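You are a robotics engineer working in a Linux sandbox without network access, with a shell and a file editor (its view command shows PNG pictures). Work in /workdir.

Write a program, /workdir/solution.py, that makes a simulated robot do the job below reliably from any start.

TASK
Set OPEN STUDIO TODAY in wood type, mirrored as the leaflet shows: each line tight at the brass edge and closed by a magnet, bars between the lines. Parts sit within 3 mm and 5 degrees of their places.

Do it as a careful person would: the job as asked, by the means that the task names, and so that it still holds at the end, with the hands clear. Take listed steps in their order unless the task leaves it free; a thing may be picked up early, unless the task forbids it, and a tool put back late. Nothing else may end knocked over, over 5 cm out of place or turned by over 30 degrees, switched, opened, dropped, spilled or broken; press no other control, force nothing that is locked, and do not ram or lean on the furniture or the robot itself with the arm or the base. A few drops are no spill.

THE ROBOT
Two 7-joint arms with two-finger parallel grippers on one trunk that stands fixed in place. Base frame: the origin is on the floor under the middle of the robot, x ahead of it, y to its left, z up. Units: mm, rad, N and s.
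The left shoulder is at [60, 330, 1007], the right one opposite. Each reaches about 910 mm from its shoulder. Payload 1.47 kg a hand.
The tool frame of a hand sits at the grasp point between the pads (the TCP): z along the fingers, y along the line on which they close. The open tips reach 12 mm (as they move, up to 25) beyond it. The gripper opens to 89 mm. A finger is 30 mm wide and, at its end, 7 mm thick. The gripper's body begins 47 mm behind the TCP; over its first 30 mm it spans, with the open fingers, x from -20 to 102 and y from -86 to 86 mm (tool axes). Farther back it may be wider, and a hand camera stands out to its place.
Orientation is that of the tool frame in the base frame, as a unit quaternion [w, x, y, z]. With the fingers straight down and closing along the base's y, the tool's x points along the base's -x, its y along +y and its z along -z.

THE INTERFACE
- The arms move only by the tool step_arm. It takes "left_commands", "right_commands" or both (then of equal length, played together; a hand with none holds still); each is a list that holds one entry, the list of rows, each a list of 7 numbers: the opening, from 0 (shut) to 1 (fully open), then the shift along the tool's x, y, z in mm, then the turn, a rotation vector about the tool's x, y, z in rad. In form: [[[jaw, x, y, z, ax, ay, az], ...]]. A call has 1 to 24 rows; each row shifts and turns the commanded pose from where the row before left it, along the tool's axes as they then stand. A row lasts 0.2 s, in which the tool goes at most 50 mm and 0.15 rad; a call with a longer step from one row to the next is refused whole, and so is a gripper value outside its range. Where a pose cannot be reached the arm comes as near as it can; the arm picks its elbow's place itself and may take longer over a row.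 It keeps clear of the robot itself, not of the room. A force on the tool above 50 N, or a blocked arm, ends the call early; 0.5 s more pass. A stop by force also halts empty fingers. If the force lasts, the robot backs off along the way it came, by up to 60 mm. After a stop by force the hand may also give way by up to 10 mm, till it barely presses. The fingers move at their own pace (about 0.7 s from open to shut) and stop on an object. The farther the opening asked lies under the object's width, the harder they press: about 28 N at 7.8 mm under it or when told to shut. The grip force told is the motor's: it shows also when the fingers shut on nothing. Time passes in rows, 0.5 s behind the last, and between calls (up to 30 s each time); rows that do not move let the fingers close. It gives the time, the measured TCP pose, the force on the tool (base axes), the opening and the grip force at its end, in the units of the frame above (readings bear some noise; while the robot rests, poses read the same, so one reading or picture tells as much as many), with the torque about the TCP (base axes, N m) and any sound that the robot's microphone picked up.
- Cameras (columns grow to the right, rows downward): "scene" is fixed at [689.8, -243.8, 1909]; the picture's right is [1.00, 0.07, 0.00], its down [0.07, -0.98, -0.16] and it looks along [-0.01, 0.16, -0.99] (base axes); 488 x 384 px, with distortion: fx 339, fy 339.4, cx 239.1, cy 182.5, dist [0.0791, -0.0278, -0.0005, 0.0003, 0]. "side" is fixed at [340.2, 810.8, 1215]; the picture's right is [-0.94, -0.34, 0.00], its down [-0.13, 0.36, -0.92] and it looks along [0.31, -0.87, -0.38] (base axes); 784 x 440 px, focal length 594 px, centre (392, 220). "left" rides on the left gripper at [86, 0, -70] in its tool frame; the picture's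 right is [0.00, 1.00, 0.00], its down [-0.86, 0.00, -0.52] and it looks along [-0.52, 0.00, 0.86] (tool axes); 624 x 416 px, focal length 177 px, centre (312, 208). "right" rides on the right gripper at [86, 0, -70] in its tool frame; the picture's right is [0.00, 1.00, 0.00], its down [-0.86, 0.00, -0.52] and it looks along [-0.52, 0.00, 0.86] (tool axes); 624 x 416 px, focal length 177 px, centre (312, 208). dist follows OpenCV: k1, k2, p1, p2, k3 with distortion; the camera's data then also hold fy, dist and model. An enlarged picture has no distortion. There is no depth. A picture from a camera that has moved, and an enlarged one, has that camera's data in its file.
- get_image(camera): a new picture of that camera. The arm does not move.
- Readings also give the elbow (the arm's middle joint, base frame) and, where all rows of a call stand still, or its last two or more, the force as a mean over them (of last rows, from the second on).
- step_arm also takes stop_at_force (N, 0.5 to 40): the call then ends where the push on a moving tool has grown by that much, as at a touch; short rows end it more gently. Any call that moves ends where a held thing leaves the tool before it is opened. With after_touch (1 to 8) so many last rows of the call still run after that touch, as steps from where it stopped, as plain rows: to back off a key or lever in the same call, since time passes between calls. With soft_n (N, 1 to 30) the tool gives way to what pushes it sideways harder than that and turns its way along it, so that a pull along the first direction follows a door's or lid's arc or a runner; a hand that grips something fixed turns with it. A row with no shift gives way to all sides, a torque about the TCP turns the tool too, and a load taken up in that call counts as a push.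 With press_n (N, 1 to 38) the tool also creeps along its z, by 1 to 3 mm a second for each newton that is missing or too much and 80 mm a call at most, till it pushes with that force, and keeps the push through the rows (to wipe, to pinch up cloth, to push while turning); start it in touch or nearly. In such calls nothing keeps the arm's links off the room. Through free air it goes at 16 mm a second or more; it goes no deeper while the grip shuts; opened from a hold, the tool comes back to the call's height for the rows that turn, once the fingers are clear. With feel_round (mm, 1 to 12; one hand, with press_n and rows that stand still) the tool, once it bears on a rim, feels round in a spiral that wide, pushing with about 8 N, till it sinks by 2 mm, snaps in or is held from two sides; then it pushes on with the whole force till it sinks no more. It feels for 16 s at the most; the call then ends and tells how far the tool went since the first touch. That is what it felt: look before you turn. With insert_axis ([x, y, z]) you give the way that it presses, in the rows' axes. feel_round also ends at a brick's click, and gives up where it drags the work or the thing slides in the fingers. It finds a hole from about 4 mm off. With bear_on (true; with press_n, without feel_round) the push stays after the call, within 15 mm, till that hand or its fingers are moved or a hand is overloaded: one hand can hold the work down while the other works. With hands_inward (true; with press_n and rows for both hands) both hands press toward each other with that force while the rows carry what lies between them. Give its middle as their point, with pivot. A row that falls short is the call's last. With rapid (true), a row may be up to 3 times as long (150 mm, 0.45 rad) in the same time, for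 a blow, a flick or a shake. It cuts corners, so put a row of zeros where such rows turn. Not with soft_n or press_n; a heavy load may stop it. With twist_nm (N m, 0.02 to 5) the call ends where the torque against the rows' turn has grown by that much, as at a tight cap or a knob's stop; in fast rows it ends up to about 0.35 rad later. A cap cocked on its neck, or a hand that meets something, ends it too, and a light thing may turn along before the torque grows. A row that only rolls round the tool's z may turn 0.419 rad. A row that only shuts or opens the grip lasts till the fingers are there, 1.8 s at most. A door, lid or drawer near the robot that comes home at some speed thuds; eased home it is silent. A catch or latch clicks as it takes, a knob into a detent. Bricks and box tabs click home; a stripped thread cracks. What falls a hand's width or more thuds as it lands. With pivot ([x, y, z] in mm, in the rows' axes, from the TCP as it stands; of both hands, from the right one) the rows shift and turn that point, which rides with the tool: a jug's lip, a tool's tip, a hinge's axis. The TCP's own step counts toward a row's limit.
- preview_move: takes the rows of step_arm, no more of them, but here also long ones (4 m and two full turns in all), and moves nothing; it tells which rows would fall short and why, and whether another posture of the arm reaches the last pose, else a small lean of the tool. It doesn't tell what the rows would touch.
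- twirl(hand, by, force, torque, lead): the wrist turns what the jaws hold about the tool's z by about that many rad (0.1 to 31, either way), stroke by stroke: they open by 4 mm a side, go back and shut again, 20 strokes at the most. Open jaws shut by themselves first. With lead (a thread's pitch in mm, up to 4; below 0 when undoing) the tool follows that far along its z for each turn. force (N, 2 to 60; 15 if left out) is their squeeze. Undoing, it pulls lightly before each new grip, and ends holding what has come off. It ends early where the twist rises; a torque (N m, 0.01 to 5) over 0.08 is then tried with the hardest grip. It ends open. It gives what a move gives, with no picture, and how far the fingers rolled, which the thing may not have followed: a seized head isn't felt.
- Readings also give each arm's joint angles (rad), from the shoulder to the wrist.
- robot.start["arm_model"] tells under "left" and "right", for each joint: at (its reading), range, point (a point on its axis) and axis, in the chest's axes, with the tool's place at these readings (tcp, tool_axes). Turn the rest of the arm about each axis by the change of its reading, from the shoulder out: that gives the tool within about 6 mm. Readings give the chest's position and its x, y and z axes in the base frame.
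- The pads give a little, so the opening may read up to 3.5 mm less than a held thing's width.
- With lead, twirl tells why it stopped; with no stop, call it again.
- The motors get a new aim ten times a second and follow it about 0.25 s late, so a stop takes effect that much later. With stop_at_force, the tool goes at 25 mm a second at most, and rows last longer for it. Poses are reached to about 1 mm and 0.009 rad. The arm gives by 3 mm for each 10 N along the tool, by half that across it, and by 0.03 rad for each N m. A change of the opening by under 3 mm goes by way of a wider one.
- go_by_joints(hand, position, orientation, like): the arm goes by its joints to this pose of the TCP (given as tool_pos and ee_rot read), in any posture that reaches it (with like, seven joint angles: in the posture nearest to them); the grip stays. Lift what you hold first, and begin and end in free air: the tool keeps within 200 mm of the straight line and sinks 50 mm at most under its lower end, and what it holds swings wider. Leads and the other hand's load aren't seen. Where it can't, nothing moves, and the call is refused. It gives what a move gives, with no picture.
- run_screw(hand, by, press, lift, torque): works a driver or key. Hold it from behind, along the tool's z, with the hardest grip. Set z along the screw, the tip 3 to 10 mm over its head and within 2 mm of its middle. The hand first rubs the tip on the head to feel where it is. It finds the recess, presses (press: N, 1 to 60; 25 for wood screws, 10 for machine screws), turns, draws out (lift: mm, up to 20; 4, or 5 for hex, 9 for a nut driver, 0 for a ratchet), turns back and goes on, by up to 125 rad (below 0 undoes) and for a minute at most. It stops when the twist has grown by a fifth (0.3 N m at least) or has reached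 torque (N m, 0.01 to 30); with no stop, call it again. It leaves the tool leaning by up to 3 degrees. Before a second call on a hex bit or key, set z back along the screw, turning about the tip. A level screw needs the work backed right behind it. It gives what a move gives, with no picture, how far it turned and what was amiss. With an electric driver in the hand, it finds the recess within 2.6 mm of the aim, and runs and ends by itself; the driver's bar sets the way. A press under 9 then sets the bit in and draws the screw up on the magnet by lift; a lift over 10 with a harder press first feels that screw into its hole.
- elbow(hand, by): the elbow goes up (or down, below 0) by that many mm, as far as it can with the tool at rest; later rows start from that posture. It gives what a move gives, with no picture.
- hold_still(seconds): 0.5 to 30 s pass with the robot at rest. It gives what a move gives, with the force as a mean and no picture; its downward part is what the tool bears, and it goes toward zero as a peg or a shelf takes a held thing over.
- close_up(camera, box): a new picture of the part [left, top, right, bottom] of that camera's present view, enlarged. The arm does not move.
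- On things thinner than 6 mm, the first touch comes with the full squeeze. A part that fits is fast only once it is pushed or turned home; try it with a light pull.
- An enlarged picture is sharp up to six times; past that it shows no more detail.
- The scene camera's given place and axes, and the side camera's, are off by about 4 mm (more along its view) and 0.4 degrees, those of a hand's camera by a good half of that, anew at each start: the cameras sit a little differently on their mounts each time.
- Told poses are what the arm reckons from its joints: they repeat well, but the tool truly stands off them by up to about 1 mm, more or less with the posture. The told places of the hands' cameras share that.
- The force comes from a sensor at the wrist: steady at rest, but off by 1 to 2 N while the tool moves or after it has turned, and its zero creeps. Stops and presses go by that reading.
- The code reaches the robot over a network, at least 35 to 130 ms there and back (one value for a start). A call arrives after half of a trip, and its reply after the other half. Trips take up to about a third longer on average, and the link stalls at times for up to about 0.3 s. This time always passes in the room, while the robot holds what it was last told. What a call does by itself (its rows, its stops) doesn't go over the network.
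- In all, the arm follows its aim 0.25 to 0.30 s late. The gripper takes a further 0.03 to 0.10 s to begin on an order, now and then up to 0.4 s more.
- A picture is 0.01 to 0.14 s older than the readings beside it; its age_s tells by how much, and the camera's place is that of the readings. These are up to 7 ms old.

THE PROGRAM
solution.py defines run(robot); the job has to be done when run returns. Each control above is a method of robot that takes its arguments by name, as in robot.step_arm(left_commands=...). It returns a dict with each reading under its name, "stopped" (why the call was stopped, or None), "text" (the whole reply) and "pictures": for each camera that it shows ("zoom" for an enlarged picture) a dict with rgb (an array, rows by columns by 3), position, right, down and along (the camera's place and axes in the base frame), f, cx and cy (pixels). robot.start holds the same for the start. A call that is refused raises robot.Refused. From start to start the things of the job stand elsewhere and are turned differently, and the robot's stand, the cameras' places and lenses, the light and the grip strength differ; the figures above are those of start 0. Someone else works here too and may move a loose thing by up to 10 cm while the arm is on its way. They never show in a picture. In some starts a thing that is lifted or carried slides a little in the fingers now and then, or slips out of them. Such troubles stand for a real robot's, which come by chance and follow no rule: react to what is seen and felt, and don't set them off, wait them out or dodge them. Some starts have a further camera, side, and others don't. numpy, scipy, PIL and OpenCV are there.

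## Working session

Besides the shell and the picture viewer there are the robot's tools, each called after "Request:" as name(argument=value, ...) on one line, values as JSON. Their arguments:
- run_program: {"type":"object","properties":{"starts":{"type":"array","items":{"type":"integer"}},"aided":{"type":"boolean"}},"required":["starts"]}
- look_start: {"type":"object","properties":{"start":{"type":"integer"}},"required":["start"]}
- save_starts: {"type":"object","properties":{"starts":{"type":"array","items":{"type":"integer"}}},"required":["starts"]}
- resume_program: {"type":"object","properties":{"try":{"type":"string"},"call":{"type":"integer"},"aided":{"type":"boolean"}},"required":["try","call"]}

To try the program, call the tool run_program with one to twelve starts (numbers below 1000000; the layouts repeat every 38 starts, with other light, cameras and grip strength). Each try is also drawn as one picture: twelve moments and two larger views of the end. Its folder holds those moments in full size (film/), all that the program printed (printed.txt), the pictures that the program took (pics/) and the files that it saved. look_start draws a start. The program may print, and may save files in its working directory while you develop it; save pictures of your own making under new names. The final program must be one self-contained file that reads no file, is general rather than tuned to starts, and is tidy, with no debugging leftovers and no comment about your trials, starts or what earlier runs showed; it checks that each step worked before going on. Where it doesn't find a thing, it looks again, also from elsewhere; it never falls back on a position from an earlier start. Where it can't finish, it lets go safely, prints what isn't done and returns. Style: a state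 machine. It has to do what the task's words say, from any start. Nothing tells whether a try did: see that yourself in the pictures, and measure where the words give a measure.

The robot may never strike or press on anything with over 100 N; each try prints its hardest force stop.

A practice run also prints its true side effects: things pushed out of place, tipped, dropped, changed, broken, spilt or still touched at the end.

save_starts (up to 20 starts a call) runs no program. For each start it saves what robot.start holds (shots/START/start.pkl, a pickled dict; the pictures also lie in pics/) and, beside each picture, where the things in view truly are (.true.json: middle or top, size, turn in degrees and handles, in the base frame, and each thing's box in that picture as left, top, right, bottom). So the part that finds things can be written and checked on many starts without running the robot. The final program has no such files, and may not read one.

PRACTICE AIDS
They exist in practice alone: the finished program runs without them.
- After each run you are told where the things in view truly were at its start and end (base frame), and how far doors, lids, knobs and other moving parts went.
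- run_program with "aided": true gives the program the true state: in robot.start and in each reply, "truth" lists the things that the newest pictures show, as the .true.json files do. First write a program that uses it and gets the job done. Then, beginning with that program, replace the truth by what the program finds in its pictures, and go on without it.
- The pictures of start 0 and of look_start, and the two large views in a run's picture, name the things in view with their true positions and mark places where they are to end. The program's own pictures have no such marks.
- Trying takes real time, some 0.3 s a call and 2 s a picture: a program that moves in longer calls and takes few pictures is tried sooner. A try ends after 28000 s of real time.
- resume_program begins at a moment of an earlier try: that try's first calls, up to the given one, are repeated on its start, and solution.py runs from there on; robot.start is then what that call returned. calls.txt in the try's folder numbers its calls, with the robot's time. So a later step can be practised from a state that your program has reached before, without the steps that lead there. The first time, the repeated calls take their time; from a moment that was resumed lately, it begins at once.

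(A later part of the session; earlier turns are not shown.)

```bash
cd /workdir && cat src/10_head.py src/15_type.py src/40_press.py | head -230; cat src/45_parts.py
```

```text
"""Sets OPEN STUDIO TODAY in wood type, in the order that the leaflet shows.

Lengths are in mm. The press's frame has its origin in the middle of the chase's floor, its x toward
the first line and its y away from the brass edge. A part's frame has its origin in the part's middle,
its z toward the face and its y toward the head of the letter, or along a bar or magnet.
"""
from collections import Counter, namedtuple
from functools import lru_cache
from itertools import islice, product

import cv2
import numpy as np
from scipy.spatial.transform import Rotation

LINES = ("OPEN", "STUDIO", "TODAY")

# The press: a chase with a channel for each line, on a steel bed that lies on the desk.
WORK_HEIGHT = 762.0
BED_Z, DESK_Z = -4.0, -12.0
BED_HALF = (112.0, 355.0)
WALL_HEIGHT, CHAMFER = 12.0, 1.0
CHASE_INNER, CHASE_OUTER = (78.75, 100.0), (90.75, 106.0)
BRASS_Y = -92.0
PITCH = 58.5
TEETH = ((-78.75, -38.5), (-20.0, 20.0), (38.5, 78.75))
LEAFLET_SLOPE, LEAFLET_HEIGHT = 1.5, 260.0

# The hands.
FULL_OPENING = 89.0
PAD_HALF_WIDTH, PAD_THICKNESS = 15.0, 7.0
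TIP_REACH = ((0, 22, 33, 44, 55, 67, 78, 89), (24.3, 24.8, 24.4, 23.4, 21.7, 19.1, 16.0, 12.1))
CAMERA_IN_TOOL = np.array([[0.0, -0.8562, -0.5166, 86.0],
                           [1.0, 0.0, 0.0, 0.0],
                           [0.0, -0.5166, 0.8562, -70.0],
                           [0.0, 0.0, 0.0, 1.0]])
SHOULDERS = {"left": np.array([60.0, 330.0, 1007.0]), "right": np.array([60.0, -330.0, 1007.0])}
ARM_SPAN, WRIST_BACK, WRIST_ASIDE = 649.0, 247.0, 76.0
ELBOW_OUT, ELBOW_UP = (-2.4, 0.85, 2.3, 2.27, -0.6, 1.55, 1.3), (-0.5, -0.45, 0.0, 2.3, 0.0, 1.3, 0.7)

# The type: each block's width and the outlines of its raised, mirrored letter as x, y, x, y, ...
RELIEF = 3.0
TYPE = {
    "O": (26,
          (-2, 18.3, -5.9, 17.5, -8.8, 15.5, -10.7, 12.3, -11.4, 7.8, -11.4, -7.7, -10.6, -12.3, -8.6, -15.3, -5.8,
           -17.3, -2, -18.3, 2, -18.3, 5.8, -17.4, 8.7, -15.4, 10.7, -12.3, 11.4, -7.8, 11.4, 7.7, 10.6, 12.3, 8.7,
           15.4, 5.9, 17.4, 2, 18.3),
          (1.3, 14.1, 3.2, 13, 4.2, 10.1, 4.1, -10, 3.2, -13, 1.2, -14.1, -1.3, -14.1, -3.2, -13.2, -4.1, -10.2, -4.2,
           10.1, -3.2, 13, -1.2, 14.1)),
    "P": (23,
          (9.9, 18.4, 1, 18.3, -3, 17.7, -6.5, 15.9, -8.9, 12.8, -9.9, 8.5, -9.8, 2.4, -8, -2.8, -4.9, -5.6, -1, -6.8,
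           3.4, -7.2, 3.5, -18.3, 9.9, -18.2),
          (3.5, -3.1, -0.1, -2.7, -2.4, -0.6, -3.2, 3.3, -3.2, 10, -2.1, 13, 0, 14.2, 3.4, 14.4)),
    "E": (20,
          (-8.4, 13.9, 1.8, 14, 1.8, 3, -6.2, 3, -6.2, -1.4, 1.8, -1.4, 1.8, -14, -8.4, -14, -8.4, -18.4, 8.5, -18.3,
           8.4, 18.4, -8.4, 18.3)),
    "N": (28,
          (-12.3, -18.4, -6.3, -18.3, 6.4, 5.5, 5.7, -4.1, 5.7, -18.2, 12.4, -18.2, 12.3, 18.3, 6.3, 18.3, -6.1, -5.8,
           -5.6, 2.9, -5.5, 18.3, -12.3, 18.3)),
    "S": (22,
          (-3.9, 6.5, -3.7, 10.7, -2.6, 13.2, -0.5, 14.2, 2.1, 13.8, 3.5, 11.9, 3.2, 9.2, 1.3, 6.4, -6.1, -2.4, -8.7,
           -6.3, -9.4, -10.5, -8.4, -14.4, -5.7, -17, -2, -18.3, 2.3, -18.3, 6.2, -17.1, 8.5, -14.6, 9.4, -11.2, 8.8,
           -6.6, 4.3, -6.5, 3.9, -11.4, 2.4, -13.6, 0, -14.2, -2.5, -13.5, -3.4, -11.3, -2.9, -8.5, -0.9, -5.5, 5.7,
           2, 8.4, 5.9, 9.3, 10.5, 8, 14.7, 5.2, 17.3, 1.6, 18.4, -2.6, 18.3, -5.8, 17.1, -8, 14.9, -9.1, 11.4, -8.4,
           6.5)),
    "T": (21,
          (-8.9, 14, -2.8, 14, -2.8, -18.4, 2.9, -18.3, 2.9, 14, 8.9, 14.1, 8.9, 18.4, -8.9, 18.3)),
    "U": (27,
          (4.4, 18.4, 4.4, -9.6, 3.6, -12.8, 1.3, -14, -1.3, -14, -3.5, -12.8, -4.4, -9.6, -4.4, 18.3, -11.8, 18.4,
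           -11.9, -8.1, -11, -12.7, -8.6, -15.8, -5.4, -17.6, -1.8, -18.3, 1.8, -18.2, 5.4, -17.6, 8.7, -15.9, 11,
           -12.8, 11.9, -8.1, 11.8, 18.4)),
    "D": (25,
          (10.9, 18.3, 1, 18.3, -3.3, 17.7, -7, 15.9, -9.7, 12.5, -10.8, 7.1, -10.8, -7.1, -9.8, -12.5, -7.1, -16.1,
           -3.3, -17.8, 1, -18.3, 10.9, -18.3),
          (4.1, -14.2, 0.3, -14, -2.4, -12.9, -3.7, -9, -3.6, 9.1, -2.4, 12.8, 0.3, 14.1, 4, 14.1)),
    "I": (13,
          (-3.9, -18.5, 3.9, -18.5, 3.9, 18.5, -3.9, 18.5)),
    "A": (29,
          (-12.9, -18.4, -5.8, -18.3, -4.4, -11.8, 4.4, -11.8, 5.7, -18.3, 12.8, -18.3, 4, 18.4, -4, 18.2),
          (0, 10.9, 3.6, -7.5, -3.7, -7.8)),
    "Y": (24,
          (-2.9, -5.3, -2.9, -18.3, 2.9, -18.3, 2.9, -5.5, 10.3, 18.4, 4.6, 18.4, 0, 0.3, -4.7, 18.4, -10.3, 18.4)),
}


# --------------------------------------------------------------------------- the chase

def chase_boxes(T=np.eye(4), top=WALL_HEIGHT):
    (xi, yi), (xo, yo) = CHASE_INNER, CHASE_OUTER
    spans = [((xi, xo), (-yo, yo)), ((-xi, xi), (yi, yo))] + [(tooth, (-BRASS_Y, yi)) for tooth in TEETH]
    return [(T, (min(s * x0, s * x1), min(s * y0, s * y1), BED_Z), (max(s * x0, s * x1), max(s * y0, s * y1), top))
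            for (x0, x1), (y0, y1) in spans for s in (1, -1)]


def walls_near(point):
    return chase_boxes() if np.all(np.abs(point[:2]) < np.add(CHASE_OUTER, 50)) else []


class ChaseEdges:
    """Every crease of the chase, of whatever shade."""

    tint, edge_floor = None, 2.5

    def __init__(self):
        (xi, yi), (xo, yo), h, c, face = CHASE_INNER, CHASE_OUTER, WALL_HEIGHT, CHAMFER, -BRASS_Y
        lines = [((x, -88, z), (x, 88, z), 4) for x, z in ((xi, 0), (xi, h - c), (xi + c, h), (xo - c, h))]
        lines += [((-77, y, h), (77, y, h), 4) for y in (yi + c, yo - c)]
        for a, b in TEETH:
            lines += [((a + 2, y, z), (b - 2, y, z), 3) for y, z in ((face, 0), (face, h - c), (face + c, h))]
            for x, inward in ((a, 1), (b, -1)):
                if abs(x) < xi:
                    lines += [((x + inward * c, face + 1.5, h), (x + inward * c, yi - 0.5, h), 1.5),
                              ((x, face + 0.5, 0), (x, yi - 0.5, 0), 2), ((x, face, 1), (x, face, h - 2), 2)]
        points = [along(a, b, spacing) for a, b, spacing in lines]
        tangents = np.vstack([np.tile(np.subtract(b, a) / np.linalg.norm(np.subtract(b, a)), (len(p), 1))
                              for (a, b, _), p in zip(lines, points)])
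        points = np.vstack(points)
        self.points = np.vstack([points, points * [-1, -1, 1]])
        self.tangents = np.vstack([tangents, tangents * [-1, -1, 1]])
        self.solids = chase_boxes(top=WALL_HEIGHT - CHAMFER)

    def edges(self, view, T, _):
        keep = ~hidden(inverse(T)[:3, 3], self.points, self.solids)
        return Edges(self.points[keep], self.tangents[keep], self.tangents[keep])


class BrassEdges:
    """The outlines of the three brass pieces."""

    tint, edge_floor = (0.0, 1.0, -1.0), 4.0

    def __init__(self):
        self.pieces = [BoxOutline((a, -CHASE_INNER[1], 0), (b, BRASS_Y, WALL_HEIGHT - 0.3), 2.0) for a, b in TEETH]
        self.solids = chase_boxes(top=WALL_HEIGHT - CHAMFER)[:4]

    def edges(self, view, T, _):
        eye = inverse(T)[:3, 3]
        edges = Edges(*map(np.vstack, zip(*(piece.seen_from(eye) for piece in self.pieces))))
        keep = ~hidden(eye, edges.points, self.solids)
        return Edges(*(array[keep] for array in edges))


class BoxOutline:
    """Points on the twelve edges of a box, which may be rounded."""

    def __init__(self, low, high, spacing, end_spacing=None, rounding=0.0):
        self.corners, self.rounding = corners(low, high), rounding
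        middle, half = (np.add(low, high) / 2, np.subtract(high, low) / 2)
        rows = []
        for i, s, t in product(range(3), (1, -1), (1, -1)):
            axis, first, second = np.eye(3)[i], s * np.eye(3)[i - 1], t * np.eye(3)[i - 2]
            through, extent = middle + (first + second) * half, axis * (half - 0.7 - rounding)
            step = end_spacing if end_spacing and half[i] < half.max() else spacing
            rows += [(p, axis, first, second) for p in along(through - extent, through + extent, step)]
        self.points, self.tangents, self.first, self.second = np.moveaxis(np.array(rows), 1, 0)

    def seen_from(self, eye):
        ray = eye - self.points
        rim = ((self.first * ray).sum(1) > 0) != ((self.second * ray).sum(1) > 0)
        inward, outward = -(self.first + self.second)[rim], np.cross(self.tangents[rim], ray[rim])
        outward /= -np.linalg.norm(outward, axis=1, keepdims=True) * np.sign((outward * inward).sum(1, keepdims=True))
        return Edges(self.points[rim] + self.rounding * (inward + outward), self.tangents[rim], inward)


CHASE, BRASS = ChaseEdges(), BrassEdges()


def chase_guesses(view, z, count=3):
    """Poses at which the view shows three brass pieces in a row, with a bare floor beside them."""
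    cell, reach = 2.0, 420.0
    middle = view.on_plane(np.array(view.rgb.shape[1::-1]) / 2, z)
    ticks = np.arange(-reach, reach, cell)
    brass = view.plan(view.mask("brass").astype(np.float32), pose(p=middle + 8 * Z), ticks, ticks)
    r, _, b = np.moveaxis(view.smooth, -1, 0)
    tinted = view.plan(((r - b > 30) | (r + b < 70)).astype(np.float32), pose(p=middle), ticks, ticks)
    near = np.arange(-110.0, 111.0, cell)
    grid = np.stack(np.broadcast_arrays(near[:, None], near[None, :], 0.0), -1)
    guesses = []
    for yaw in range(0, 360, 4):
        x, y, _ = np.moveaxis(np.abs(grid @ turn(Z, yaw)), -1, 0)
        piece = (y < 4.5) & ((x < 20) | (x > 38.5) & (x < 79))
        around = (y < 14) & (x < 92) & ~piece
        score = cv2.filter2D(brass, -1, np.float32(piece / piece.sum() - around / around.sum()))
        i, j = np.unravel_index(score.argmax(), score.shape)
        T = pose(turn(Z, yaw), middle + [ticks[i], ticks[j], 0]) @ pose(p=(0, 4 - BRASS_Y, 0))
        floor = apply(T, along((0, -70, 0), (0, 80, 0), 4)[:, None] + along((-65, 0, 0), (65, 0, 0), 8)) - middle
        cells = np.clip(((floor[..., :2] + reach) / cell).astype(int), 0, len(ticks) - 1)
        guesses.append((score[i, j] - tinted[cells[..., 0], cells[..., 1]].mean(), T))
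    guesses.sort(key=lambda guess: -guess[0])
    chosen = []
    for score, T in guesses:
        if score > 0.1 and all(distance(T, other) > 40 for other in chosen):
            chosen.append(T)
    return chosen[:count]


def fit_chase_coarsely(view, T):
    """The chase's level pose in a view, from a guess that may be some mm and degrees off."""
    T, _ = fit_pose(BRASS, [view], T, (15, 15, 0, 0, 0, 0.1), (9, 6, 4))
    T, _ = fit_pose(CHASE, [view], T, (3, 3, 6, 0, 0, 0.03), (4, 3, 2, 1.5))
    return fit_pose(CHASE, [view], T, (3, 3, 6, 0, 0, 0.02), (2, 1.5, 1, 0.7, 0.5))


def calibrate_lens(views, T):
    """Sets the lens's offset from views of the chase at several rolls; gives the chase's pose and the fit."""
    lens = views[0].lens
    start = {id(view): inverse(view.camera) @ T for view in views}

    def place(x, view):
        return inverse(twist(x[:6])) @ start[id(view)] @ twist(x[6:])

    spread = (3, 3, 3, 0.005, 0.005, 0.005, 10, 10, 3, 0, 0, 0.05)
    fit = fit_edges(BRASS, views, place, spread, (8, 6, 4, 3, 2, 1.5))
    fit = fit_edges(CHASE, views, place, spread, (2, 1.5, 1, 0.8, 0.6, 0.5, 0.5), start=fit.x)
    lens.offset = lens.offset @ twist(fit.x[:6])
    return T @ twist(fit.x[6:]), fit


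def balance_white(views, T):
    """Sets the lens's gain so that the chase's floor shows grey."""
    floor = apply(T, along((-60, 0, 0), (60, 0, 0), 10)[:, None] + along((0, -70, 0), (0, 70, 0), 10)).reshape(-1, 3)
    samples = []
    for view in views:
        u = view.project(floor)
        u = u[view.contains(u) & ~hidden(view.camera[:3, 3], floor, view.finger_boxes())].astype(int)
        samples.append(view.rgb[u[:, 1], u[:, 0]])
    shade = np.median(np.vstack(samples), 0)
    views[0].lens.gain = np.float32(shade.mean() / shade)


# --------------------------------------------------------------------------- the parts

class Kind:
    """The shape and looks of one kind of part: a box, with a raised letter on it if it is type."""

    edge_floor = 4.0

    def __init__(self, name, size, material, tint, outlines=(), foot=0.0, rounding=0.0):
        self.name, self.size, self.material, self.tint = name, np.array(size, float), material, tint
        self.low, self.high = -self.size / 2, self.size / 2
        self.outlines = [np.reshape(outline, (-1, 2)).astype(float) for outline in outlines]
        self.body_low, self.body_high = self.low + [0, 0, foot], self.high.copy()
        self.reversible = name in ("bar", "magnet", "O", "I", "N", "S")
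        if self.outlines:
            self.body_high[2] -= RELIEF
            sides = [(a, b) for outline in self.outlines for a, b in zip(outline, np.roll(outline, -1, 0))]
            points = [along(a, b, 1.3) for a, b in sides]
            tangents = np.vstack([np.tile((b - a) / np.linalg.norm(b - a), (len(p), 1))
                                  for (a, b), p in zip(sides, points)])
            self.ink = Edges(*(np.pad(array, ((0, 0), (0, 1)))
                               for array in (np.vstack(points), tangents, tangents[:, ::-1] * [1, -1])))
        self.body = BoxOutline(self.body_low, self.body_high, max(1.3, self.size[1] / 50), 1.0, rounding)
        ticks = [np.linspace(low + 1, high - 1, 14) for low, high in zip(self.body_low, self.body_high)]
        faces = [(k, sign, np.array(list(product(*ticks[:k], [bound[k]], *ticks[k + 1:]))))
                 for k in range(3) for sign, bound in ((-1, self.body_low), (1, self.body_high))]
        self.skin = np.vstack([points for _, _, points in faces])
        self.skin_normals = np.vstack([np.tile(sign * np.eye(3)[k] * np.prod(np.delete(self.size, k)), (len(points), 1))
                                       for k, sign, points in faces])

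    def box(self, T):
        return T, self.low, self.high

    def corners(self, T):
        return apply(T, corners(self.low, self.high))

    def outline(self, view, T):
        """The outline in pixels of the part's body at pose T in the camera's frame."""
        return cv2.convexHull(view.pixels(apply(T, self.body.corners)).astype(np.float32))[:, 0]

    def draw(self, view, T, canvas, origin=(0, 0), scale=1.0):
        """Paints 1 where the part shows its material and 2 where it shows ink."""
        def fixed(u):
            return np.round(((u - origin + 0.5) * scale - 0.5) * 16).astype(np.int32)

        cv2.fillConvexPoly(canvas, fixed(self.outline(view, T)), 1, shift=4)
        if self.outlines and inverse(T)[2, 3] > self.body_high[2]:
            for z in np.linspace(self.body_high[2], self.high[2], 3):
                shapes = [view.pixels(apply(T, np.c_[o, np.full(len(o), z)])) for o in self.outlines]
                cv2.fillPoly(canvas, [fixed(shape) for shape in shapes], 2, shift=4)
        return canvas

    def edges(self, view, T, others):
        """The edges that show at pose T in the camera's frame; wood has no outline against wood or brass."""
        eye = inverse(T)[:3, 3]
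        edges = self.body.seen_from(eye)
        walls = walls_near((view.camera @ T)[:3, 3])
        keep = ~hidden(view.camera[:3, 3], apply(view.camera @ T, edges.points), walls)
        if self.material != "red":
            beyond = apply(view.camera @ T, eye + 1.4 * (edges.points - edges.inward - eye))
            keep &= ~hidden(view.camera[:3, 3], beyond, list(others) + walls[5::2])
        edges = Edges(*(array[keep] for array in edges))
        if not self.outlines or eye[2] <= self.body_high[2]:
            return edges
        ink = self.ink.points.copy()
        facing = ((eye - ink) * self.ink.inward).sum(1) > 0
        ink[:, 2] = np.where(facing, self.body_high[2], self.high[2])
        edges = Edges(*map(np.vstack, zip(edges, (ink, self.ink.tangents, self.ink.inward))))
        canvas = self.draw(view, T, np.zeros(view.rgb.shape[:2], np.uint8))
        seen = apply(T, edges.points)
        u = view.pixels(seen)
        tangent = view.pixels(seen + 0.1 * edges.tangents @ T[:3, :3].T) - u
        normal = tangent[:, ::-1] * [1, -1] / np.maximum(np.linalg.norm(tangent, axis=1), 1e-9)[:, None]
        inward = view.pixels(seen + 0.1 * edges.inward @ T[:3, :3].T) - u
        normal *= np.sign((normal * inward).sum(1))[:, None] * max(2.0, 0.45 * view.f / T[2, 3])
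        inside, outside = (np.clip(np.round(u + s * normal), 0, np.array(canvas.shape[::-1]) - 1).astype(int)
                           for s in (1, -1))
        keep = (canvas[inside[:, 1], inside[:, 0]] == 1) & (canvas[outside[:, 1], outside[:, 0]] != 1)
        return Edges(*(array[keep] for array in edges))


LETTERS = {name: Kind(name, (width, 40, 23), "wood", (1.0, 0.0, -0.75), outlines)
           for name, (width, *outlines) in TYPE.items()}
MAGNET = Kind("magnet", (24, 36, 22), "red", (1.0, -1.0, 0.0), foot=3.5, rounding=1.5)
BAR = Kind("bar", (18, 199, 12), "brown", (1.0, -0.4, -0.6), rounding=1.2)
```

```bash
cd /workdir && cat src/50_finding.py; cat dev/v1.py; cat dev/ed.py
```

```text
# --------------------------------------------------------------------------- finding parts

KINDS = {"wood": list(LETTERS.values()), "red": [MAGNET], "brown": [BAR]}
FALLEN = (turn(Y, 90), turn(Y, -90), turn(X, 90), turn(X, -90), turn(X, 180))
PLAUSIBLE, LIKELY, SURE = 0.42, 0.72, 0.88
DEEP_SHADE = 0.4


class Part:
    """A part, where it was last seen, and how well it then matched the picture (0 to 1)."""

    def __init__(self, kind, T, match):
        self.kind, self.T, self.match = kind, T, match
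        self.studied = False

    @property
    def box(self):
        return self.kind.box(self.T)

    @property
    def place(self):
        return self.T[:3, 3]

    @property
    def upright(self):
        return self.T[2, 2] > 0.75

    def __str__(self):
        return "{} at ({:.0f}, {:.0f})".format(self.kind.name, *self.place[:2])


def in_chase(point):
    return bool(np.all(np.abs(point[:2]) < CHASE_OUTER))


def ground(point):
    """The height of what lies under a point: the chase's floor, the bed or the desk."""
    if in_chase(point):
        return 0.0
    return BED_Z if np.all(np.abs(point[:2]) < BED_HALF) else DESK_Z


def up_axis(T):
    """The axis of the frame T that points most nearly up, in that frame."""
    k = np.abs(T[2, :3]).argmax()
    return np.eye(3)[k] * np.sign(T[2, k])


def levelled(T):
    """The orientation of T without its slight tilt."""
    up = T[:3, :3] @ up_axis(T)
    axis = np.cross(up, Z)
    return rotation(axis * np.arccos(min(up[2], 1.0)) / max(np.linalg.norm(axis), 1e-9)) @ T[:3, :3]


def slopes_at(spot):
    """The ways in which a part may lie at a spot, as (tilt, height under its middle): flat, or on the bed's edge."""
    slopes = [(np.eye(3), ground(spot))]
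    for k in range(2):
        beyond = np.abs(spot[:2]) - BED_HALF
        if abs(beyond[k]) < 22 and beyond[1 - k] < 15:
            outward = np.eye(3)[k] * np.sign(spot[k])
            slopes.append((turn(np.cross(Z, outward), 17), BED_Z - 2))
    return slopes


def covered(view, boxes, margin=0.0):
    """The pixels of a view that the boxes cover."""
    canvas = np.zeros(view.rgb.shape[:2], np.uint8)
    back = inverse(view.camera)
    for T, low, high in boxes:
        seen = apply(back @ T, corners(np.subtract(low, margin), np.add(high, margin)))
        if seen[:, 2].min() > 5:
            cv2.fillConvexPoly(canvas, cv2.convexHull(np.round(view.pixels(seen)).astype(np.int32)), 1)
    return canvas > 0


def blobs(view, mask, least_area):
    """The patches of a mask that cover at least so many square mm, as (spot on the press, pixels), largest first."""
    joined = cv2.morphologyEx(mask.astype(np.uint8), cv2.MORPH_CLOSE, np.ones((3, 3)))
    count, labels, stats, middles = cv2.connectedComponentsWithStats(joined)
    found = []
    for i in 1 + np.argsort(-stats[1:, cv2.CC_STAT_AREA]):
        if stats[i, cv2.CC_STAT_AREA] < 12:
            break
        spot = view.on_plane(middles[i], 6.0)
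        if stats[i, cv2.CC_STAT_AREA] / view.scale_at(spot) ** 2 >= least_area:
            found.append((spot, labels == i))
    return found


def likeness(view, kind, T, others):
    """How well the colours on a part at T agree with the picture, and how much of the part shows."""
    eye = view.camera[:3, 3]
    weight = np.maximum(((apply(inverse(T), eye) - kind.skin) * kind.skin_normals).sum(1), 0)
    points, weight = apply(T, kind.skin[weight > 0]), weight[weight > 0] / weight.sum()
    u = view.project(points)
    shows = view.contains(u) & ~hidden(eye, points, view.finger_boxes() + walls_near(T[:3, 3]) + list(others))
    columns, rows = np.round(u[shows]).astype(int).T
    drawn = kind.draw(view, inverse(view.camera) @ T, np.zeros(view.rgb.shape[:2], np.uint8))
    agreement = 1.0
    for label, agreeing, rim in ((1, view.mask(kind.material, DEEP_SHADE), 0.4), (2, ~view.mask(kind.material), 1.3)):
        size = 1 + 2 * max(1, round(rim * view.scale_at(T[:3, 3])))
        share = weight[shows] * cv2.erode(np.uint8(drawn == label), np.ones((size, size)))[rows, columns]
        agreement *= (share @ agreeing[rows, columns] + 0.01) / (share.sum() + 0.01)
    return agreement, weight[shows].sum()


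def judged(views, kind, T, fit, others):
    """A part at a fitted pose, with its match to the views."""
    agreement, shown = np.array([likeness(view, kind, T, others) for view in views]).T
    usable = fit.count >= 20 and shown.max() > 0.25
    return Part(kind, T, fit.support * np.average(agreement, weights=shown) if usable else 0.0)


def refined(views, kind, T, others=(), reach=8.0):
    """A part fitted to the views from a guess T; if it seems to stand flat, it is fitted as standing flat."""
    reaches = [r for r in (8.0, 5.0, 3.5, 2.5) if r <= min(reach, kind.size.max() / 7)]
    T, _ = fit_pose(kind, views, T, (6, 6, 6, 0.12, 0.12, 0.2), reaches + [2.0, 1.5], others)
    T, fit = fit_pose(kind, views, T, (4, 4, 4, 0.15, 0.15, 0.15), (1.5, 1.0, 0.7), others)
    best = judged(views, kind, T, fit, others)
    up, eye = up_axis(T), views[0].camera[:3, 3]
    if best.match < 0.4 or (T[:3, :3] @ up)[2] < np.cos(np.radians(25)):
        return best
    heights = {ground(T[:3, 3] + shift) + kind.high @ np.abs(up) for shift in (3 * X, -3 * X, 3 * Y, -3 * Y)}
    height = min(heights, key=lambda z: abs(z - T[2, 3]))
    if abs(height - T[2, 3]) < 0.05 * np.linalg.norm(eye - T[:3, 3]):
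        flat = pose(levelled(T), eye + (T[:3, 3] - eye) * (height - eye[2]) / (T[2, 3] - eye[2]))
        spread = np.r_[3 - 2.97 * np.abs(up), 0.1 * np.abs(up)]
        flat = judged(views, kind, *fit_pose(kind, views, flat, spread, (2.0, 1.5, 1.0, 0.7), others), others)
        if flat.match > best.match - (0.1 if degrees_between(flat.T, T) < 5 else 0.03):
            return flat
    return best


def held_part(view, kind, T, others):
    """A part fitted between the fingers from a guess T.

    It counts as swung in them only if that fits clearly better; a magnet's outline does not tell.
    """
    view.opening += 5
    closing = np.abs(np.round(view.tool[:3, 1] @ T[:3, :3]))
    spreads = [np.r_[5 - 4 * closing, 0.01 + swing * closing] for swing in (0.004, 0.15)]
    firm, swung = (judged([view], kind, *fit_pose(kind, [view], T, spread, (5, 3.5, 2.5, 1.5, 1, 0.7, 0.5), others), others)
                   for spread in spreads)
    return swung if kind is not MAGNET and swung.match > firm.match + 0.04 else firm


def best_guesses(view, kinds, attitudes, spot, blob, unknown, count):
    """The poses at which drawings of the kinds best cover a blob, tried at every turn about the upright."""
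    radius = max(np.linalg.norm(kind.high) for kind in kinds)
    scale = min(1.0, 30 / radius / view.scale_at(spot))
    rows, columns = np.nonzero(blob)
    half = int(radius * view.scale_at(spot) * scale * 1.3) + 3
    border = 1.7 * half / scale
    origin = np.array([columns.min(), rows.min()]) - border
    size = ((np.array([np.ptp(columns), np.ptp(rows)]) + 2 * border) * scale).astype(int) + 1
    evidence = 0.5 * view.mask(kinds[0].material) + 0.5 * view.mask(kinds[0].material, 0.6)
    evidence = cv2.GaussianBlur(np.float32(np.where(unknown, 0.5, evidence)), (0, 0), 0.4 / scale)
    warp = np.c_[scale * np.eye(2), (0.5 - origin) * scale - 0.5]
    evidence = cv2.warpAffine(evidence, warp, tuple(size), borderValue=0.5)
    ticks = [origin[k] + (np.arange(size[k] - 2 * half) + half + 0.5) / scale - 0.5 for k in (0, 1)]
    back, middle = inverse(view.camera), view.project(spot)
    corner = middle - (half + 0.5) / scale + 0.5
    weights = np.float32([0.0, 2.0, -1.2, -0.5])
    guesses = []
    for kind, attitude, (tilt, floor) in product(kinds, attitudes, slopes_at(spot)):
        z = floor + kind.high @ np.abs(attitude[2])
        half_turn = kind.reversible and abs(attitude[2, 2]) > 0.5
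        scores = []
        for yaw in range(0, 180 if half_turn else 360, 10):
            R = tilt @ turn(Z, yaw) @ attitude
            drawn = kind.draw(view, back @ pose(R, view.on_plane(middle, z)),
                              np.zeros((2 * half + 1,) * 2, np.uint8), corner, scale)
            drawn[(cv2.dilate(drawn, np.ones((5, 5))) > 0) & (drawn == 0)] = 3
            _, score, _, (i, j) = cv2.minMaxLoc(cv2.matchTemplate(evidence, weights[drawn], cv2.TM_CCORR))
            scores.append((score - np.sum(drawn == 1), kind, pose(R, view.on_plane((ticks[0][i], ticks[1][j]), z))))
        guesses += [guess for k, guess in enumerate(scores)
                    if guess[0] >= max(scores[k - 1][0], scores[k + 1 - len(scores)][0])]
    guesses.sort(key=lambda guess: -guess[0])
    return [guess[1:] for guess in guesses[:count]]


def bar_guesses(view, spot, blob):
    """Poses of a bar along a blob, flush with either of its ends, lying on the ground or on the chase's walls."""
    pixels = np.argwhere(blob)[::3, ::-1]
    for z in [ground(spot) + BAR.high[2]] + [WALL_HEIGHT + BAR.high[2]] * bool(walls_near(spot)):
        points = view.on_plane(pixels, z)
        middle = points.mean(0)
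        way = np.linalg.eigh(np.cov(points.T))[1][:, 2]
        first, last = np.percentile((points - middle) @ way, (0.2, 99.8))
        for shift in ((first + last) / 2, first + BAR.high[1], last - BAR.high[1]):
            yield BAR, pose(turn(Z, heading(way) + 90), middle + shift * way)


def recognise(views, material, spot, blob, others):
    """The part that best explains a blob of the first view, or None."""
    unknown = covered(views[0], views[0].finger_boxes() + others, 0.5)
    kinds, best = KINDS[material], None
    rounds = [bar_guesses(views[0], spot, blob)] if material == "brown" else (
        best_guesses(views[0], kinds, attitudes, spot, blob, unknown, 3 + len(kinds) // 2)
        for attitudes in ([np.eye(3)], FALLEN))
    for guesses in rounds:
        for kind, T in guesses:
            part = refined(views, kind, T, others)
            if best is None or part.match > best.match:
                best = part
        if best.match >= SURE:
            break
    return best if best.match >= LIKELY else None


def leaflet_boxes(view):
    """Steps that enclose the leaflet, which leans back from its foot behind the bed."""
    xs, ys = np.arange(BED_HALF[0] + 2, 260.0, 2), np.arange(-600.0, 600.0, 2)
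    paper = view.plan(np.uint8(view.mask("paper")), pose(p=DESK_Z * Z), xs, ys)
    count, labels, stats, _ = cv2.connectedComponentsWithStats(cv2.morphologyEx(paper, cv2.MORPH_CLOSE, np.ones((5, 5))))
    if count < 2 or stats[1:, cv2.CC_STAT_WIDTH].max() < 100:
        return []
    rows, columns = np.nonzero(labels == 1 + stats[1:, cv2.CC_STAT_WIDTH].argmax())
    foot = xs[int(np.percentile(rows, 0.5))]
    span = ys[columns[xs[rows] < foot + 16]]
    return [(np.eye(4), (foot + back - 2, span.min() - 4, DESK_Z), (foot + back + 10, span.max() + 4, DESK_Z + rise))
            for back in range(0, 200, 10) for rise in [min(LEAFLET_SLOPE * (back + 10), LEAFLET_HEIGHT)]]
exec(open('dev/lib.py').read())
R=runviews(int(sys.argv[1])); ims=[]
for n in map(int,sys.argv[2].split(',')):
    v,parts=getview(R,n); im=v.rgb.astype(np.uint8).copy()
    cv2.putText(im,str(n),(5,20),0,.7,(0,255,0),2)
    ims.append(im)
    if len(sys.argv)>3:
        m=np.zeros_like(im)
        for k,mat in enumerate(('red','wood','brown')): m[...,k]=v.mask(mat)*255
        ims.append(m)
mont(ims,int(os.environ.get('C',2 if len(sys.argv)<=3 else 4)),'pics/a.png')
import glob
def sub(a,b):
    fs=[f for f in glob.glob('/workdir/src/*.py') if a in open(f).read()]
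    assert len(fs)==1,(a,fs)
    s=open(fs[0]).read(); assert s.count(a)==1,(a,s.count(a)); open(fs[0],'w').write(s.replace(a,b))
def between(a,b,new):
    fs=[f for f in glob.glob('/workdir/src/*.py') if a in open(f).read()]
    assert len(fs)==1,(a,fs)
    s=open(fs[0]).read(); assert s.count(a)==1,(a,s.count(a)); i=s.index(a); j=s.index(b,i+len(a)) if b else len(s); open(fs[0],'w').write(s[:i]+new+s[j:])
```

```bash
cd /workdir && sed -i 's/R=runviews(int(sys.argv\[1\]))/R=runviews("\/workdir\/runs\/"+sys.argv[1])/' dev/v1.py && python dev/v1.py 017_start24 81,88,89,97 && cat runs/017_start24/calls.txt | sed -n 78,98p
```

```text
78 139.2 s close_up
79 140.1 s preview_move
80 142.8 s step_arm
81 142.9 s close_up
82 143.8 s step_arm
83 145.9 s step_arm
84 147.4 s step_arm
85 148.7 s step_arm
86 148.9 s preview_move
87 152.5 s step_arm
88 152.7 s close_up
89 152.9 s close_up
90 153.9 s step_arm
91 155.3 s step_arm
92 156.6 s step_arm
93 159.5 s step_arm
94 161.4 s step_arm
95 162.6 s step_arm
96 164.1 s step_arm
97 164.2 s close_up
98 164.6 s preview_move
```

View /workdir/pics/a.png

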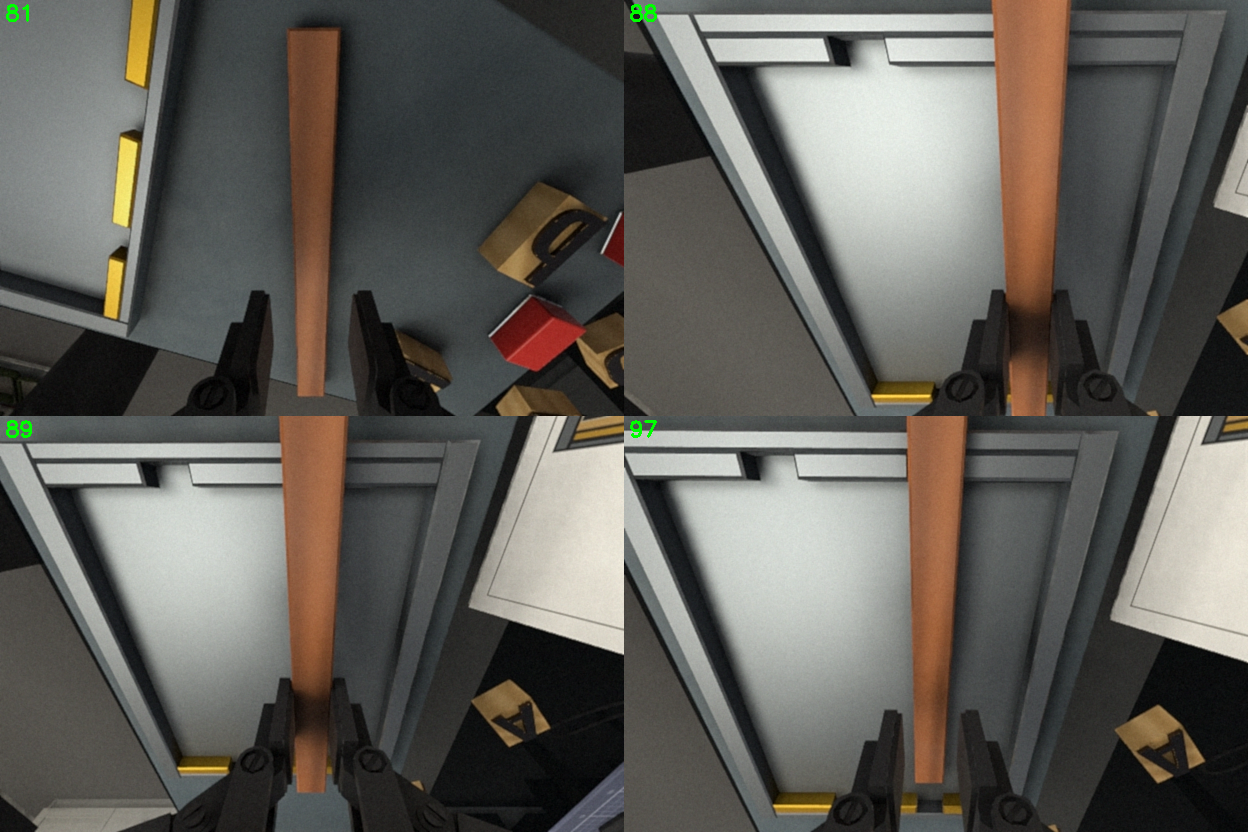

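```bash
cd /workdir && sed -n 294,330p src/80_job.py; cat runs/017_start27/printed.txt | tail; grep -n "magnet of TODAY" runs/017_start27/log.txt | head -3; awk '/the Y of TODAY/{f=1} f' runs/017_start27/log.txt | grep -v "above" | cut -c1-190 | head -70
```

```text
        log("survey:", sorted(part.kind.name for part in self.parts))  # DBG
        return self.choose

    def search(self):
        """Looks anew at everything loose round the spot where a part was lost."""
        spot = self.lost_at * [1, 1, 0]
        self.parts = [part for part in self.parts if part in self.occupants().values()
                      or part is not self.part and np.linalg.norm((part.place - spot)[:2]) > 130]
        if self.look_at(spot, 300):
            self.resolve(self.scan(spot, 175))
        return self.choose

    def choose(self):
        """Picks the next slot in the leaflet's order, and the transfer that brings it nearer to being filled."""
        seated = self.occupants()
        stuck = {slot.line for slot in self.slots if slot not in seated and self.attempts[slot] > ATTEMPTS_PER_SLOT}
        self.slot = next((slot for slot in self.slots if slot not in seated and slot.line not in stuck), None)
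        if self.slot is None or None in stuck:
            return self.inspect
        self.attempts[self.slot] += 1
        loose, kind = self.loose_parts(), self.slot.kind
        strays = sorted((part for part in loose if in_chase(part.place)), key=lambda part: -part.place @ [0, 1, 30])
        fitting = [part for part in loose if part.kind is kind and part.upright]
        fallen = sorted((part for part in loose if part.kind.material == kind.material and not part.upright),
                        key=lambda part: abs(part.kind.size[0] - kind.size[0]))
        wanted = strays[:1] or fitting or fallen[:1]
        if wanted and not wanted[0].upright and not wanted[0].studied:
            self.parts.remove(wanted[0])
            self.study(wanted[0].kind.material, wanted[0].place)
            return self.choose
        if not wanted:
            if self.surveys > 5:
                self.attempts[self.slot] += ATTEMPTS_PER_SLOT
                return self.choose
            return self.survey
        neighbours = sorted((part for part in loose if part not in wanted
                             and np.linalg.norm(part.place - wanted[0].place) < 75),
Trying again for the magnet of OPEN: the part left the fingers.
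Not set: the magnet of TODAY.
642 1571 the Y of TODAY <- Y at (56, 213) left cost 0.2 gap 7.0 to [-58.  25.  12.] lean 5
647 1579   hover 1.0 [-5.6  1.9 -0. ] 1.6 z 7.5
650 1585   shut 39.9 of 40.0 [-0.5 -0.  -0.8] [-0.4 -0.   0.2]
654 1593   anchor [ 0.16  0.83 -0.03] 0.02 0.83 308
655 1594   in hand 0.93 [-0.94 -0.96  0.59] [ 0.62  0.31 -0.11]
659 1604   lowered [ 0.29 -0.05  2.28] drop 2.6 [-0.2  0.4  1. ] False
660 1611   pushed -0.61 [-0.   1.3  0.4] True
664 1617   measured Y 1.0 [-0.08  0.01  0.  ] 0.1 True
679 1644   nothing red [109. 305.   6.]
692 1664   nothing red [109. 305.   6.]
705 1693   nothing red [109. 305.   6.]
705 1693 survey: ['A', 'D', 'D', 'E', 'I', 'N', 'O', 'O', 'O', 'P', 'S', 'T', 'T', 'U', 'Y', 'bar', 'bar', 'magnet', 'magnet']
714 1710   nothing red [111. 298.   6.]
718 1716   nothing red [111. 294.   6.]
731 1740   nothing red [111. 298.   6.]
744 1768   nothing red [111. 298.   6.]
744 1768 survey: ['A', 'D', 'D', 'E', 'I', 'N', 'O', 'O', 'O', 'P', 'S', 'T', 'T', 'U', 'Y', 'bar', 'bar', 'magnet', 'magnet']
753 1786   nothing red [152. 393.   6.]
754 1788   nothing red [134. 382.   6.]
758 1794   nothing red [107. 313.   6.]
774 1816   nothing red [107. 313.   6.]
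787 1844   nothing red [107. 313.   6.]
787 1844 survey: ['A', 'D', 'D', 'E', 'I', 'N', 'O', 'O', 'O', 'P', 'S', 'T', 'T', 'U', 'Y', 'bar', 'bar', 'magnet', 'magnet']
796 1860   nothing red [111. 297.   6.]
797 1862   nothing wood [196. 452.   6.]
798 1862   nothing wood [296. 529.   6.]
799 1863   nothing wood [203. 519.   6.]
803 1868   nothing red [-98. 659.   6.]
804 1870   nothing red [110. 295.   6.]
817 1890   nothing red [111. 297.   6.]
830 1920   nothing red [111. 297.   6.]
835 1932   nothing red [-98. 659.   6.]
841 1945   nothing red [-98. 659.   6.]
841 1945 survey: ['A', 'D', 'D', 'E', 'I', 'N', 'O', 'O', 'O', 'P', 'S', 'T', 'T', 'U', 'Y', 'bar', 'bar', 'magnet', 'magnet']
852 1969   nothing red [-104.  643.    6.]
853 1971   nothing red [152. 385.   6.]
854 1972   nothing red [134. 378.   6.]
858 1977   nothing red [-103.  665.    6.]
859 1979   nothing red [106. 314.   6.]
872 1998   nothing red [-104.  643.    6.]
878 2010   nothing red [-104.  643.    6.]
885 2023   nothing red [-103.  665.    6.]
891 2036   nothing red [-103.  665.    6.]
895 2047   nothing red [106. 314.   6.]
908 2080   nothing red [106. 314.   6.]
908 2080 survey: ['A', 'D', 'D', 'E', 'I', 'N', 'O', 'O', 'O', 'P', 'S', 'T', 'T', 'U', 'Y', 'bar', 'bar', 'magnet', 'magnet']
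911 2086   anchor [ 0.42 -0.4   0.6 ] 0.09 0.88 471
912 2087   measured O 1.0 [-0.18 -0.02 -0.  ] 0.1 True
912 2087   measured P 1.0 [-0.15 -0.1   0.  ] 0.0 True
912 2087   measured E 0.99 [ 0.03 -0.22 -0.  ] 0.0 True
912 2087   measured N 0.99 [-0.12 -0.37  0.  ] 0.0 True
912 2087   measured magnet 0.99 [ 1.27 -0.27 -2.65] 4.8 False
913 2088   measured S 1.0 [-0.17 -0.01  0.  ] 0.1 True
913 2088   measured T 1.0 [-0.19 -0.11 -0.  ] 0.1 True
913 2088   measured U 1.0 [-0.05 -0.23  0.  ] 0.0 True
913 2088   measured D 1.0 [ 0.16 -0.37  0.  ] 0.1 True
913 2088   measured I 1.0 [ 0.12 -0.57 -0.  ] 0.2 True
913 2088   measured O 1.0 [-0.08 -0.66 -0.  ] 0.1 True
913 2088   measured magnet 0.99 [-3.39 -0.26 -4.37] 5.8 False
914 2089   measured T 1.0 [-0.37  0.08  0.  ] 0.0 True
914 2089   measured O 1.0 [ 0.33 -0.07  0.  ] 0.1 True
914 2089   measured D 1.0 [-0.05 -0.13  0.  ] 0.0 True
914 2089   measured A 1.0 [ 0.66 -0.3   0.  ] 0.0 True
914 2090   measured Y 1.0 [ 0.06 -0.41  0.  ] 0.1 True
918 2094   found magnet at (59, 16) 0.92 z 11.0 yaw 90 [0. 0. 1.]
919 2095   found magnet at (-2, 53) 0.99 z 11.0 yaw 89 [-0. -0.  1.]
922 2098   anchor [-0.15  0.07  0.28] -0.05 0.9 459
923 2099   measured O 0.99 [-0.06  0.04 -0.  ] 0.0 True
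923 2099   measured P 1.0 [-0.05 -0.05  0.  ] 0.1 True
923 2099   measured E 0.98 [ 0.11 -0.15 -0.  ] 0.1 True
```

```bash
cd /workdir && cat runs/017_start30/printed.txt | tail; awk '/the O of STUDIO/{f=1} f' runs/017_start30/log.txt | grep -v "above" | cut -c1-190 | head -90
```

```text
Trying again for a bar: the part left the fingers.
Trying again for the O of OPEN: the part left the fingers.
Not set: the magnet of STUDIO.
476 1214 the O of STUDIO <- O at (-71, 260) left cost 0.0 gap 7.0 to [ 0. 33. 12.] lean 0
482 1226   hover 1.0 [0.1 0.3 0. ] 0.0 z 7.5
485 1232   shut 40.0 of 40.0 [ 0.3 -0.2 -0.5] [0.1 0.1 0.1]
490 1247   anchor [-0.14  1.   -0.22] -0.04 0.71 427
491 1248   in hand 0.84 [-0.93 -1.89 -3.19] [ 0.61 -0.14 -0.14]
495 1256   lowered [-0.13  0.14 -0.59] drop 0.3 [ 0.2 -0.2  0. ] False
496 1259   pushed -3.62 [-0.   0.3 -0.5] False
500 1264   measured O 0.77 [-0.04 -2.37  0.  ] 0.1 True
500 1264 the magnet of STUDIO <- magnet at (59, 366) left cost 0.0 gap 7.0 to [ 0. 58. 11.] lean 15
503 1271   hover 1.0 [ 0.2  1.5 -2.3] 1.4 z 4.1
506 1275   shut 35.9 of 36.0 [-0.7 -0.2 -0.7] [-0.1  0.1  0.4]
510 1288   anchor [-0.08  0.85 -0.1 ] 0.0 0.75 405
511 1289   in hand 0.7 [0.57 0.83 1.1 ] [-0.25 -0.13 -0.18]
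515 1297   lowered [ 0.03 -0.22  0.85] drop 0.8 [-0.4 -0.3 -0.1] False
516 1300   pushed -4.57 [-0.3  0.4  0.3] False
520 1306   measured O 0.96 [ 0.3  -6.14  0.  ] 0.0 False
520 1306   measured magnet 0.99 [-0.94 -5.46 -0.  ] 0.2 False
520 1306 the O of STUDIO <- magnet at (-1, 49) right cost 4.0 gap 2.5 to [   0. -160.    7.] lean 0
525 1317   hover 0.6 [-0.5  5.6  0. ] 0.2 z 11.0
525 1318   nothing red [-1. 49. 11.]
528 1324   shut 35.9 of 36.0 [ 0.3  0.1 -1.1] [-0.2 -0.7 -0.1]
533 1340   down [ 0.7 -0.2 -0.4] [0.5 0.  0.4]
536 1344 the O of STUDIO <- O at (0, 23) right cost 1.0 gap 2.5 to [ 0. 33. 12.] lean 0
539 1350   hover 0.8 [ 0.5  4.3 -0. ] 0.2 z 11.5
539 1353   nothing wood [ 0. 23. 12.]
542 1361   shut 40.0 of 40.0 [-0.3 -0.  -0.3] [-0.3 -0.1  0.4]
546 1370   anchor [ 0.32 -0.55 -0.03] 0.02 0.68 420
547 1371   in hand 0.74 [ 0.92 -1.04 -0.56] [-0.23  0.09 -0.08]
551 1381   lowered [ 0.6  -0.2   0.69] drop 0.3 [-0.1 -0.1 -0.1] False
552 1385   pushed -3.15 [ 0.2  1.7 -0.3] False
556 1390   measured O 0.81 [ 0.59 -0.98  0.  ] 0.1 True
556 1390 the magnet of STUDIO <- magnet at (1, -320) right cost 0.0 gap 7.0 to [ 0. 58. 11.] lean 0
560 1400   hover 0.99 [ 0.4  0.1 -0. ] 0.0 z 7.0
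563 1406   shut 35.9 of 36.0 [ 0.1 -0.4 -0.6] [-0.2 -0.1  0.6]
568 1421   anchor [-0.15 -0.61 -0.35] -0.0 0.86 398
569 1422   in hand 0.79 [0.26 0.72 0.7 ] [0.61 0.11 0.21]
573 1430   lowered [0.19 0.9  1.71] drop 0.6 [-1.3  0.4  2.6] False
574 1436   pushed -0.26 [-0.1  2.1  0.8] True
578 1441   measured O 0.95 [ 0.4  -0.99  0.  ] 0.1 True
578 1441   measured magnet 0.98 [ 0.5  -0.56 -0.  ] 0.0 True
578 1442 the T of TODAY <- T at (166, -10) right cost 5.8 gap 7.0 to [ -60. -160.    8.] lean 30
582 1452   hover 1.0 [1.  4.3 0. ] 0.1 z -0.5
585 1458   shut 21.1 of 21.0 [-0.3  0.1 -0.5] [0.2 0.1 0.1]
590 1472   down [0.3 0.5 1.1] [-0.1 -0.4  0.2]
593 1477 the T of TODAY <- T at (-60, -160) right cost 0.0 gap 7.0 to [-58. -78.  12.] lean 0
596 1483   hover 0.99 [-0.8 -2.4  0. ] 0.5 z 7.5
599 1489   shut 40.0 of 40.0 [ 0.1  0.5 -0.2] [-0.2 -0.2  0.1]
603 1498   anchor [-0.12  0.51  0.91] -0.1 0.89 339
604 1499   in hand 0.77 [-0.01  0.62  0.94] [ 0.83 -0.07  0.11]
608 1508   lowered [-0.08  0.03  2.65] drop 2.9 [ 0.  -0.1 -0.3] False
609 1513   pushed 0.53 [ 0.1  0.4 -0.1] True
613 1519   measured T 0.98 [ 0.14 -0.33  0.  ] 0.3 True
613 1519 the O of TODAY <- O at (182, -85) right cost 1.6 gap 7.0 to [-58. -54.  12.] lean 15
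616 1527   hover 1.0 [ 1.5  1.4 -0. ] 0.4 z -0.5
619 1533   shut 40.0 of 40.0 [ 0.4 -0.3  0.6] [0.1 0.2 0.3]
624 1548   anchor [ 0.08 -0.5  -0.72] 0.03 0.78 320
625 1549   in hand 0.89 [ 0.17  0.48 -1.65] [ 0.24 -0.15 -0.12]
629 1559   lowered [ 0.33 -0.64 -0.25] drop 0.3 [ 0.1 -0.2  0.2] False
630 1564   pushed -0.34 [-0.   0.9 -0.2] True
634 1570   measured O 0.99 [-0.42 -0.15  0.  ] 0.0 True
634 1570 the D of TODAY <- D at (-95, 331) left cost 0.1 gap 7.0 to [-58. -28.  12.] lean 0
639 1581   hover 1.0 [-0.5 -1.4  0. ] 0.3 z 7.5
642 1587   shut 40.0 of 40.0 [-0.3 -0.5 -0.5] [-0.5  0.3  0. ]
644 1590   preview left hand would fall short: row 3, 4, 5 (row 3: joint 1 at its end (1 is at the shoulder); short by 9.0 mm and 0.035 rad; another posture of the arm reaches the last pose)
647 1596   swing refused left [0.546, -0.768, -0.775, 2.267, -0.504, 1.491, 1.201]
651 1608   anchor [-0.01 -0.69  0.02] -0.04 0.53 358
652 1609   in hand 0.81 [-0.44 -1.08 -2.5 ] [ 2.95 -0.01 -0.02]
656 1619   lowered [-0.1  -0.15  0.44] drop 0.3 [-0.1 -0.2 -0.3] False
657 1623   pushed -2.85 [ 0.8  0.4 -0.5] False
661 1628   measured D 0.99 [-0.51 -3.66  0.  ] 0.5 False
661 1628 the D of TODAY <- D at (-59, -36) right cost 1.0 gap 2.5 to [-58. -28.  12.] lean 0
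668 1644   hover 0.78 [0.5 4.9 0. ] 0.4 z 11.5
668 1647   found D at (-58, -31) 0.78 z 11.5 yaw -90 [-0.  0.  1.]
671 1655   shut 40.0 of 40.0 [0.2 0.3 0.6] [-0.1 -0.1  0.1]
675 1662   anchor [ 0.08 -0.16  0.49] -0.08 0.82 360
676 1662   in hand 0.78 [ 0.63 -1.08 -0.51] [-0.92  0.33 -0.01]
680 1673   lowered [0.73 0.19 0.66] drop 0.3 [-0.3  0.1 -0.1] False
681 1675   pushed -1.91 [-0.9  3.  -0.5] False
685 1682   measured D 0.79 [ 0.22 -0.39  0.  ] 0.3 True
685 1682 the A of TODAY <- A at (63, -261) right cost 0.0 gap 7.0 to [-58.  -2.  12.] lean 0
688 1686   hover 0.99 [ 2.2  1.4 -0. ] 0.1 z 7.5
691 1692   shut 40.0 of 40.0 [ 0.3  0.8 -0.1] [0.1 0.  0.5]
695 1700   anchor [-0.09 -0.24 -0.1 ] 0.02 0.83 385
696 1701   in hand 0.76 [ 0.75 -2.3  -0.95] [-0.7  -0.18 -0.34]
700 1711   lowered [0.27 0.21 0.94] drop 0.9 [ 0.1  0.  -0.2] False
701 1715   pushed -2.5 [0.7 2.6 0.1] False
705 1720   measured A 0.82 [ 0.17 -0.24  0.  ] 0.1 True
705 1720 the Y of TODAY <- Y at (-11, 336) left cost 0.0 gap 7.0 to [-58.  25.  12.] lean 0
711 1734   hover 1.0 [-0.4 -0.3  0. ] 0.2 z 7.5
714 1739   shut 40.0 of 40.0 [ 0.3 -0.5  0.3] [-0.4  0.3 -0.4]
```

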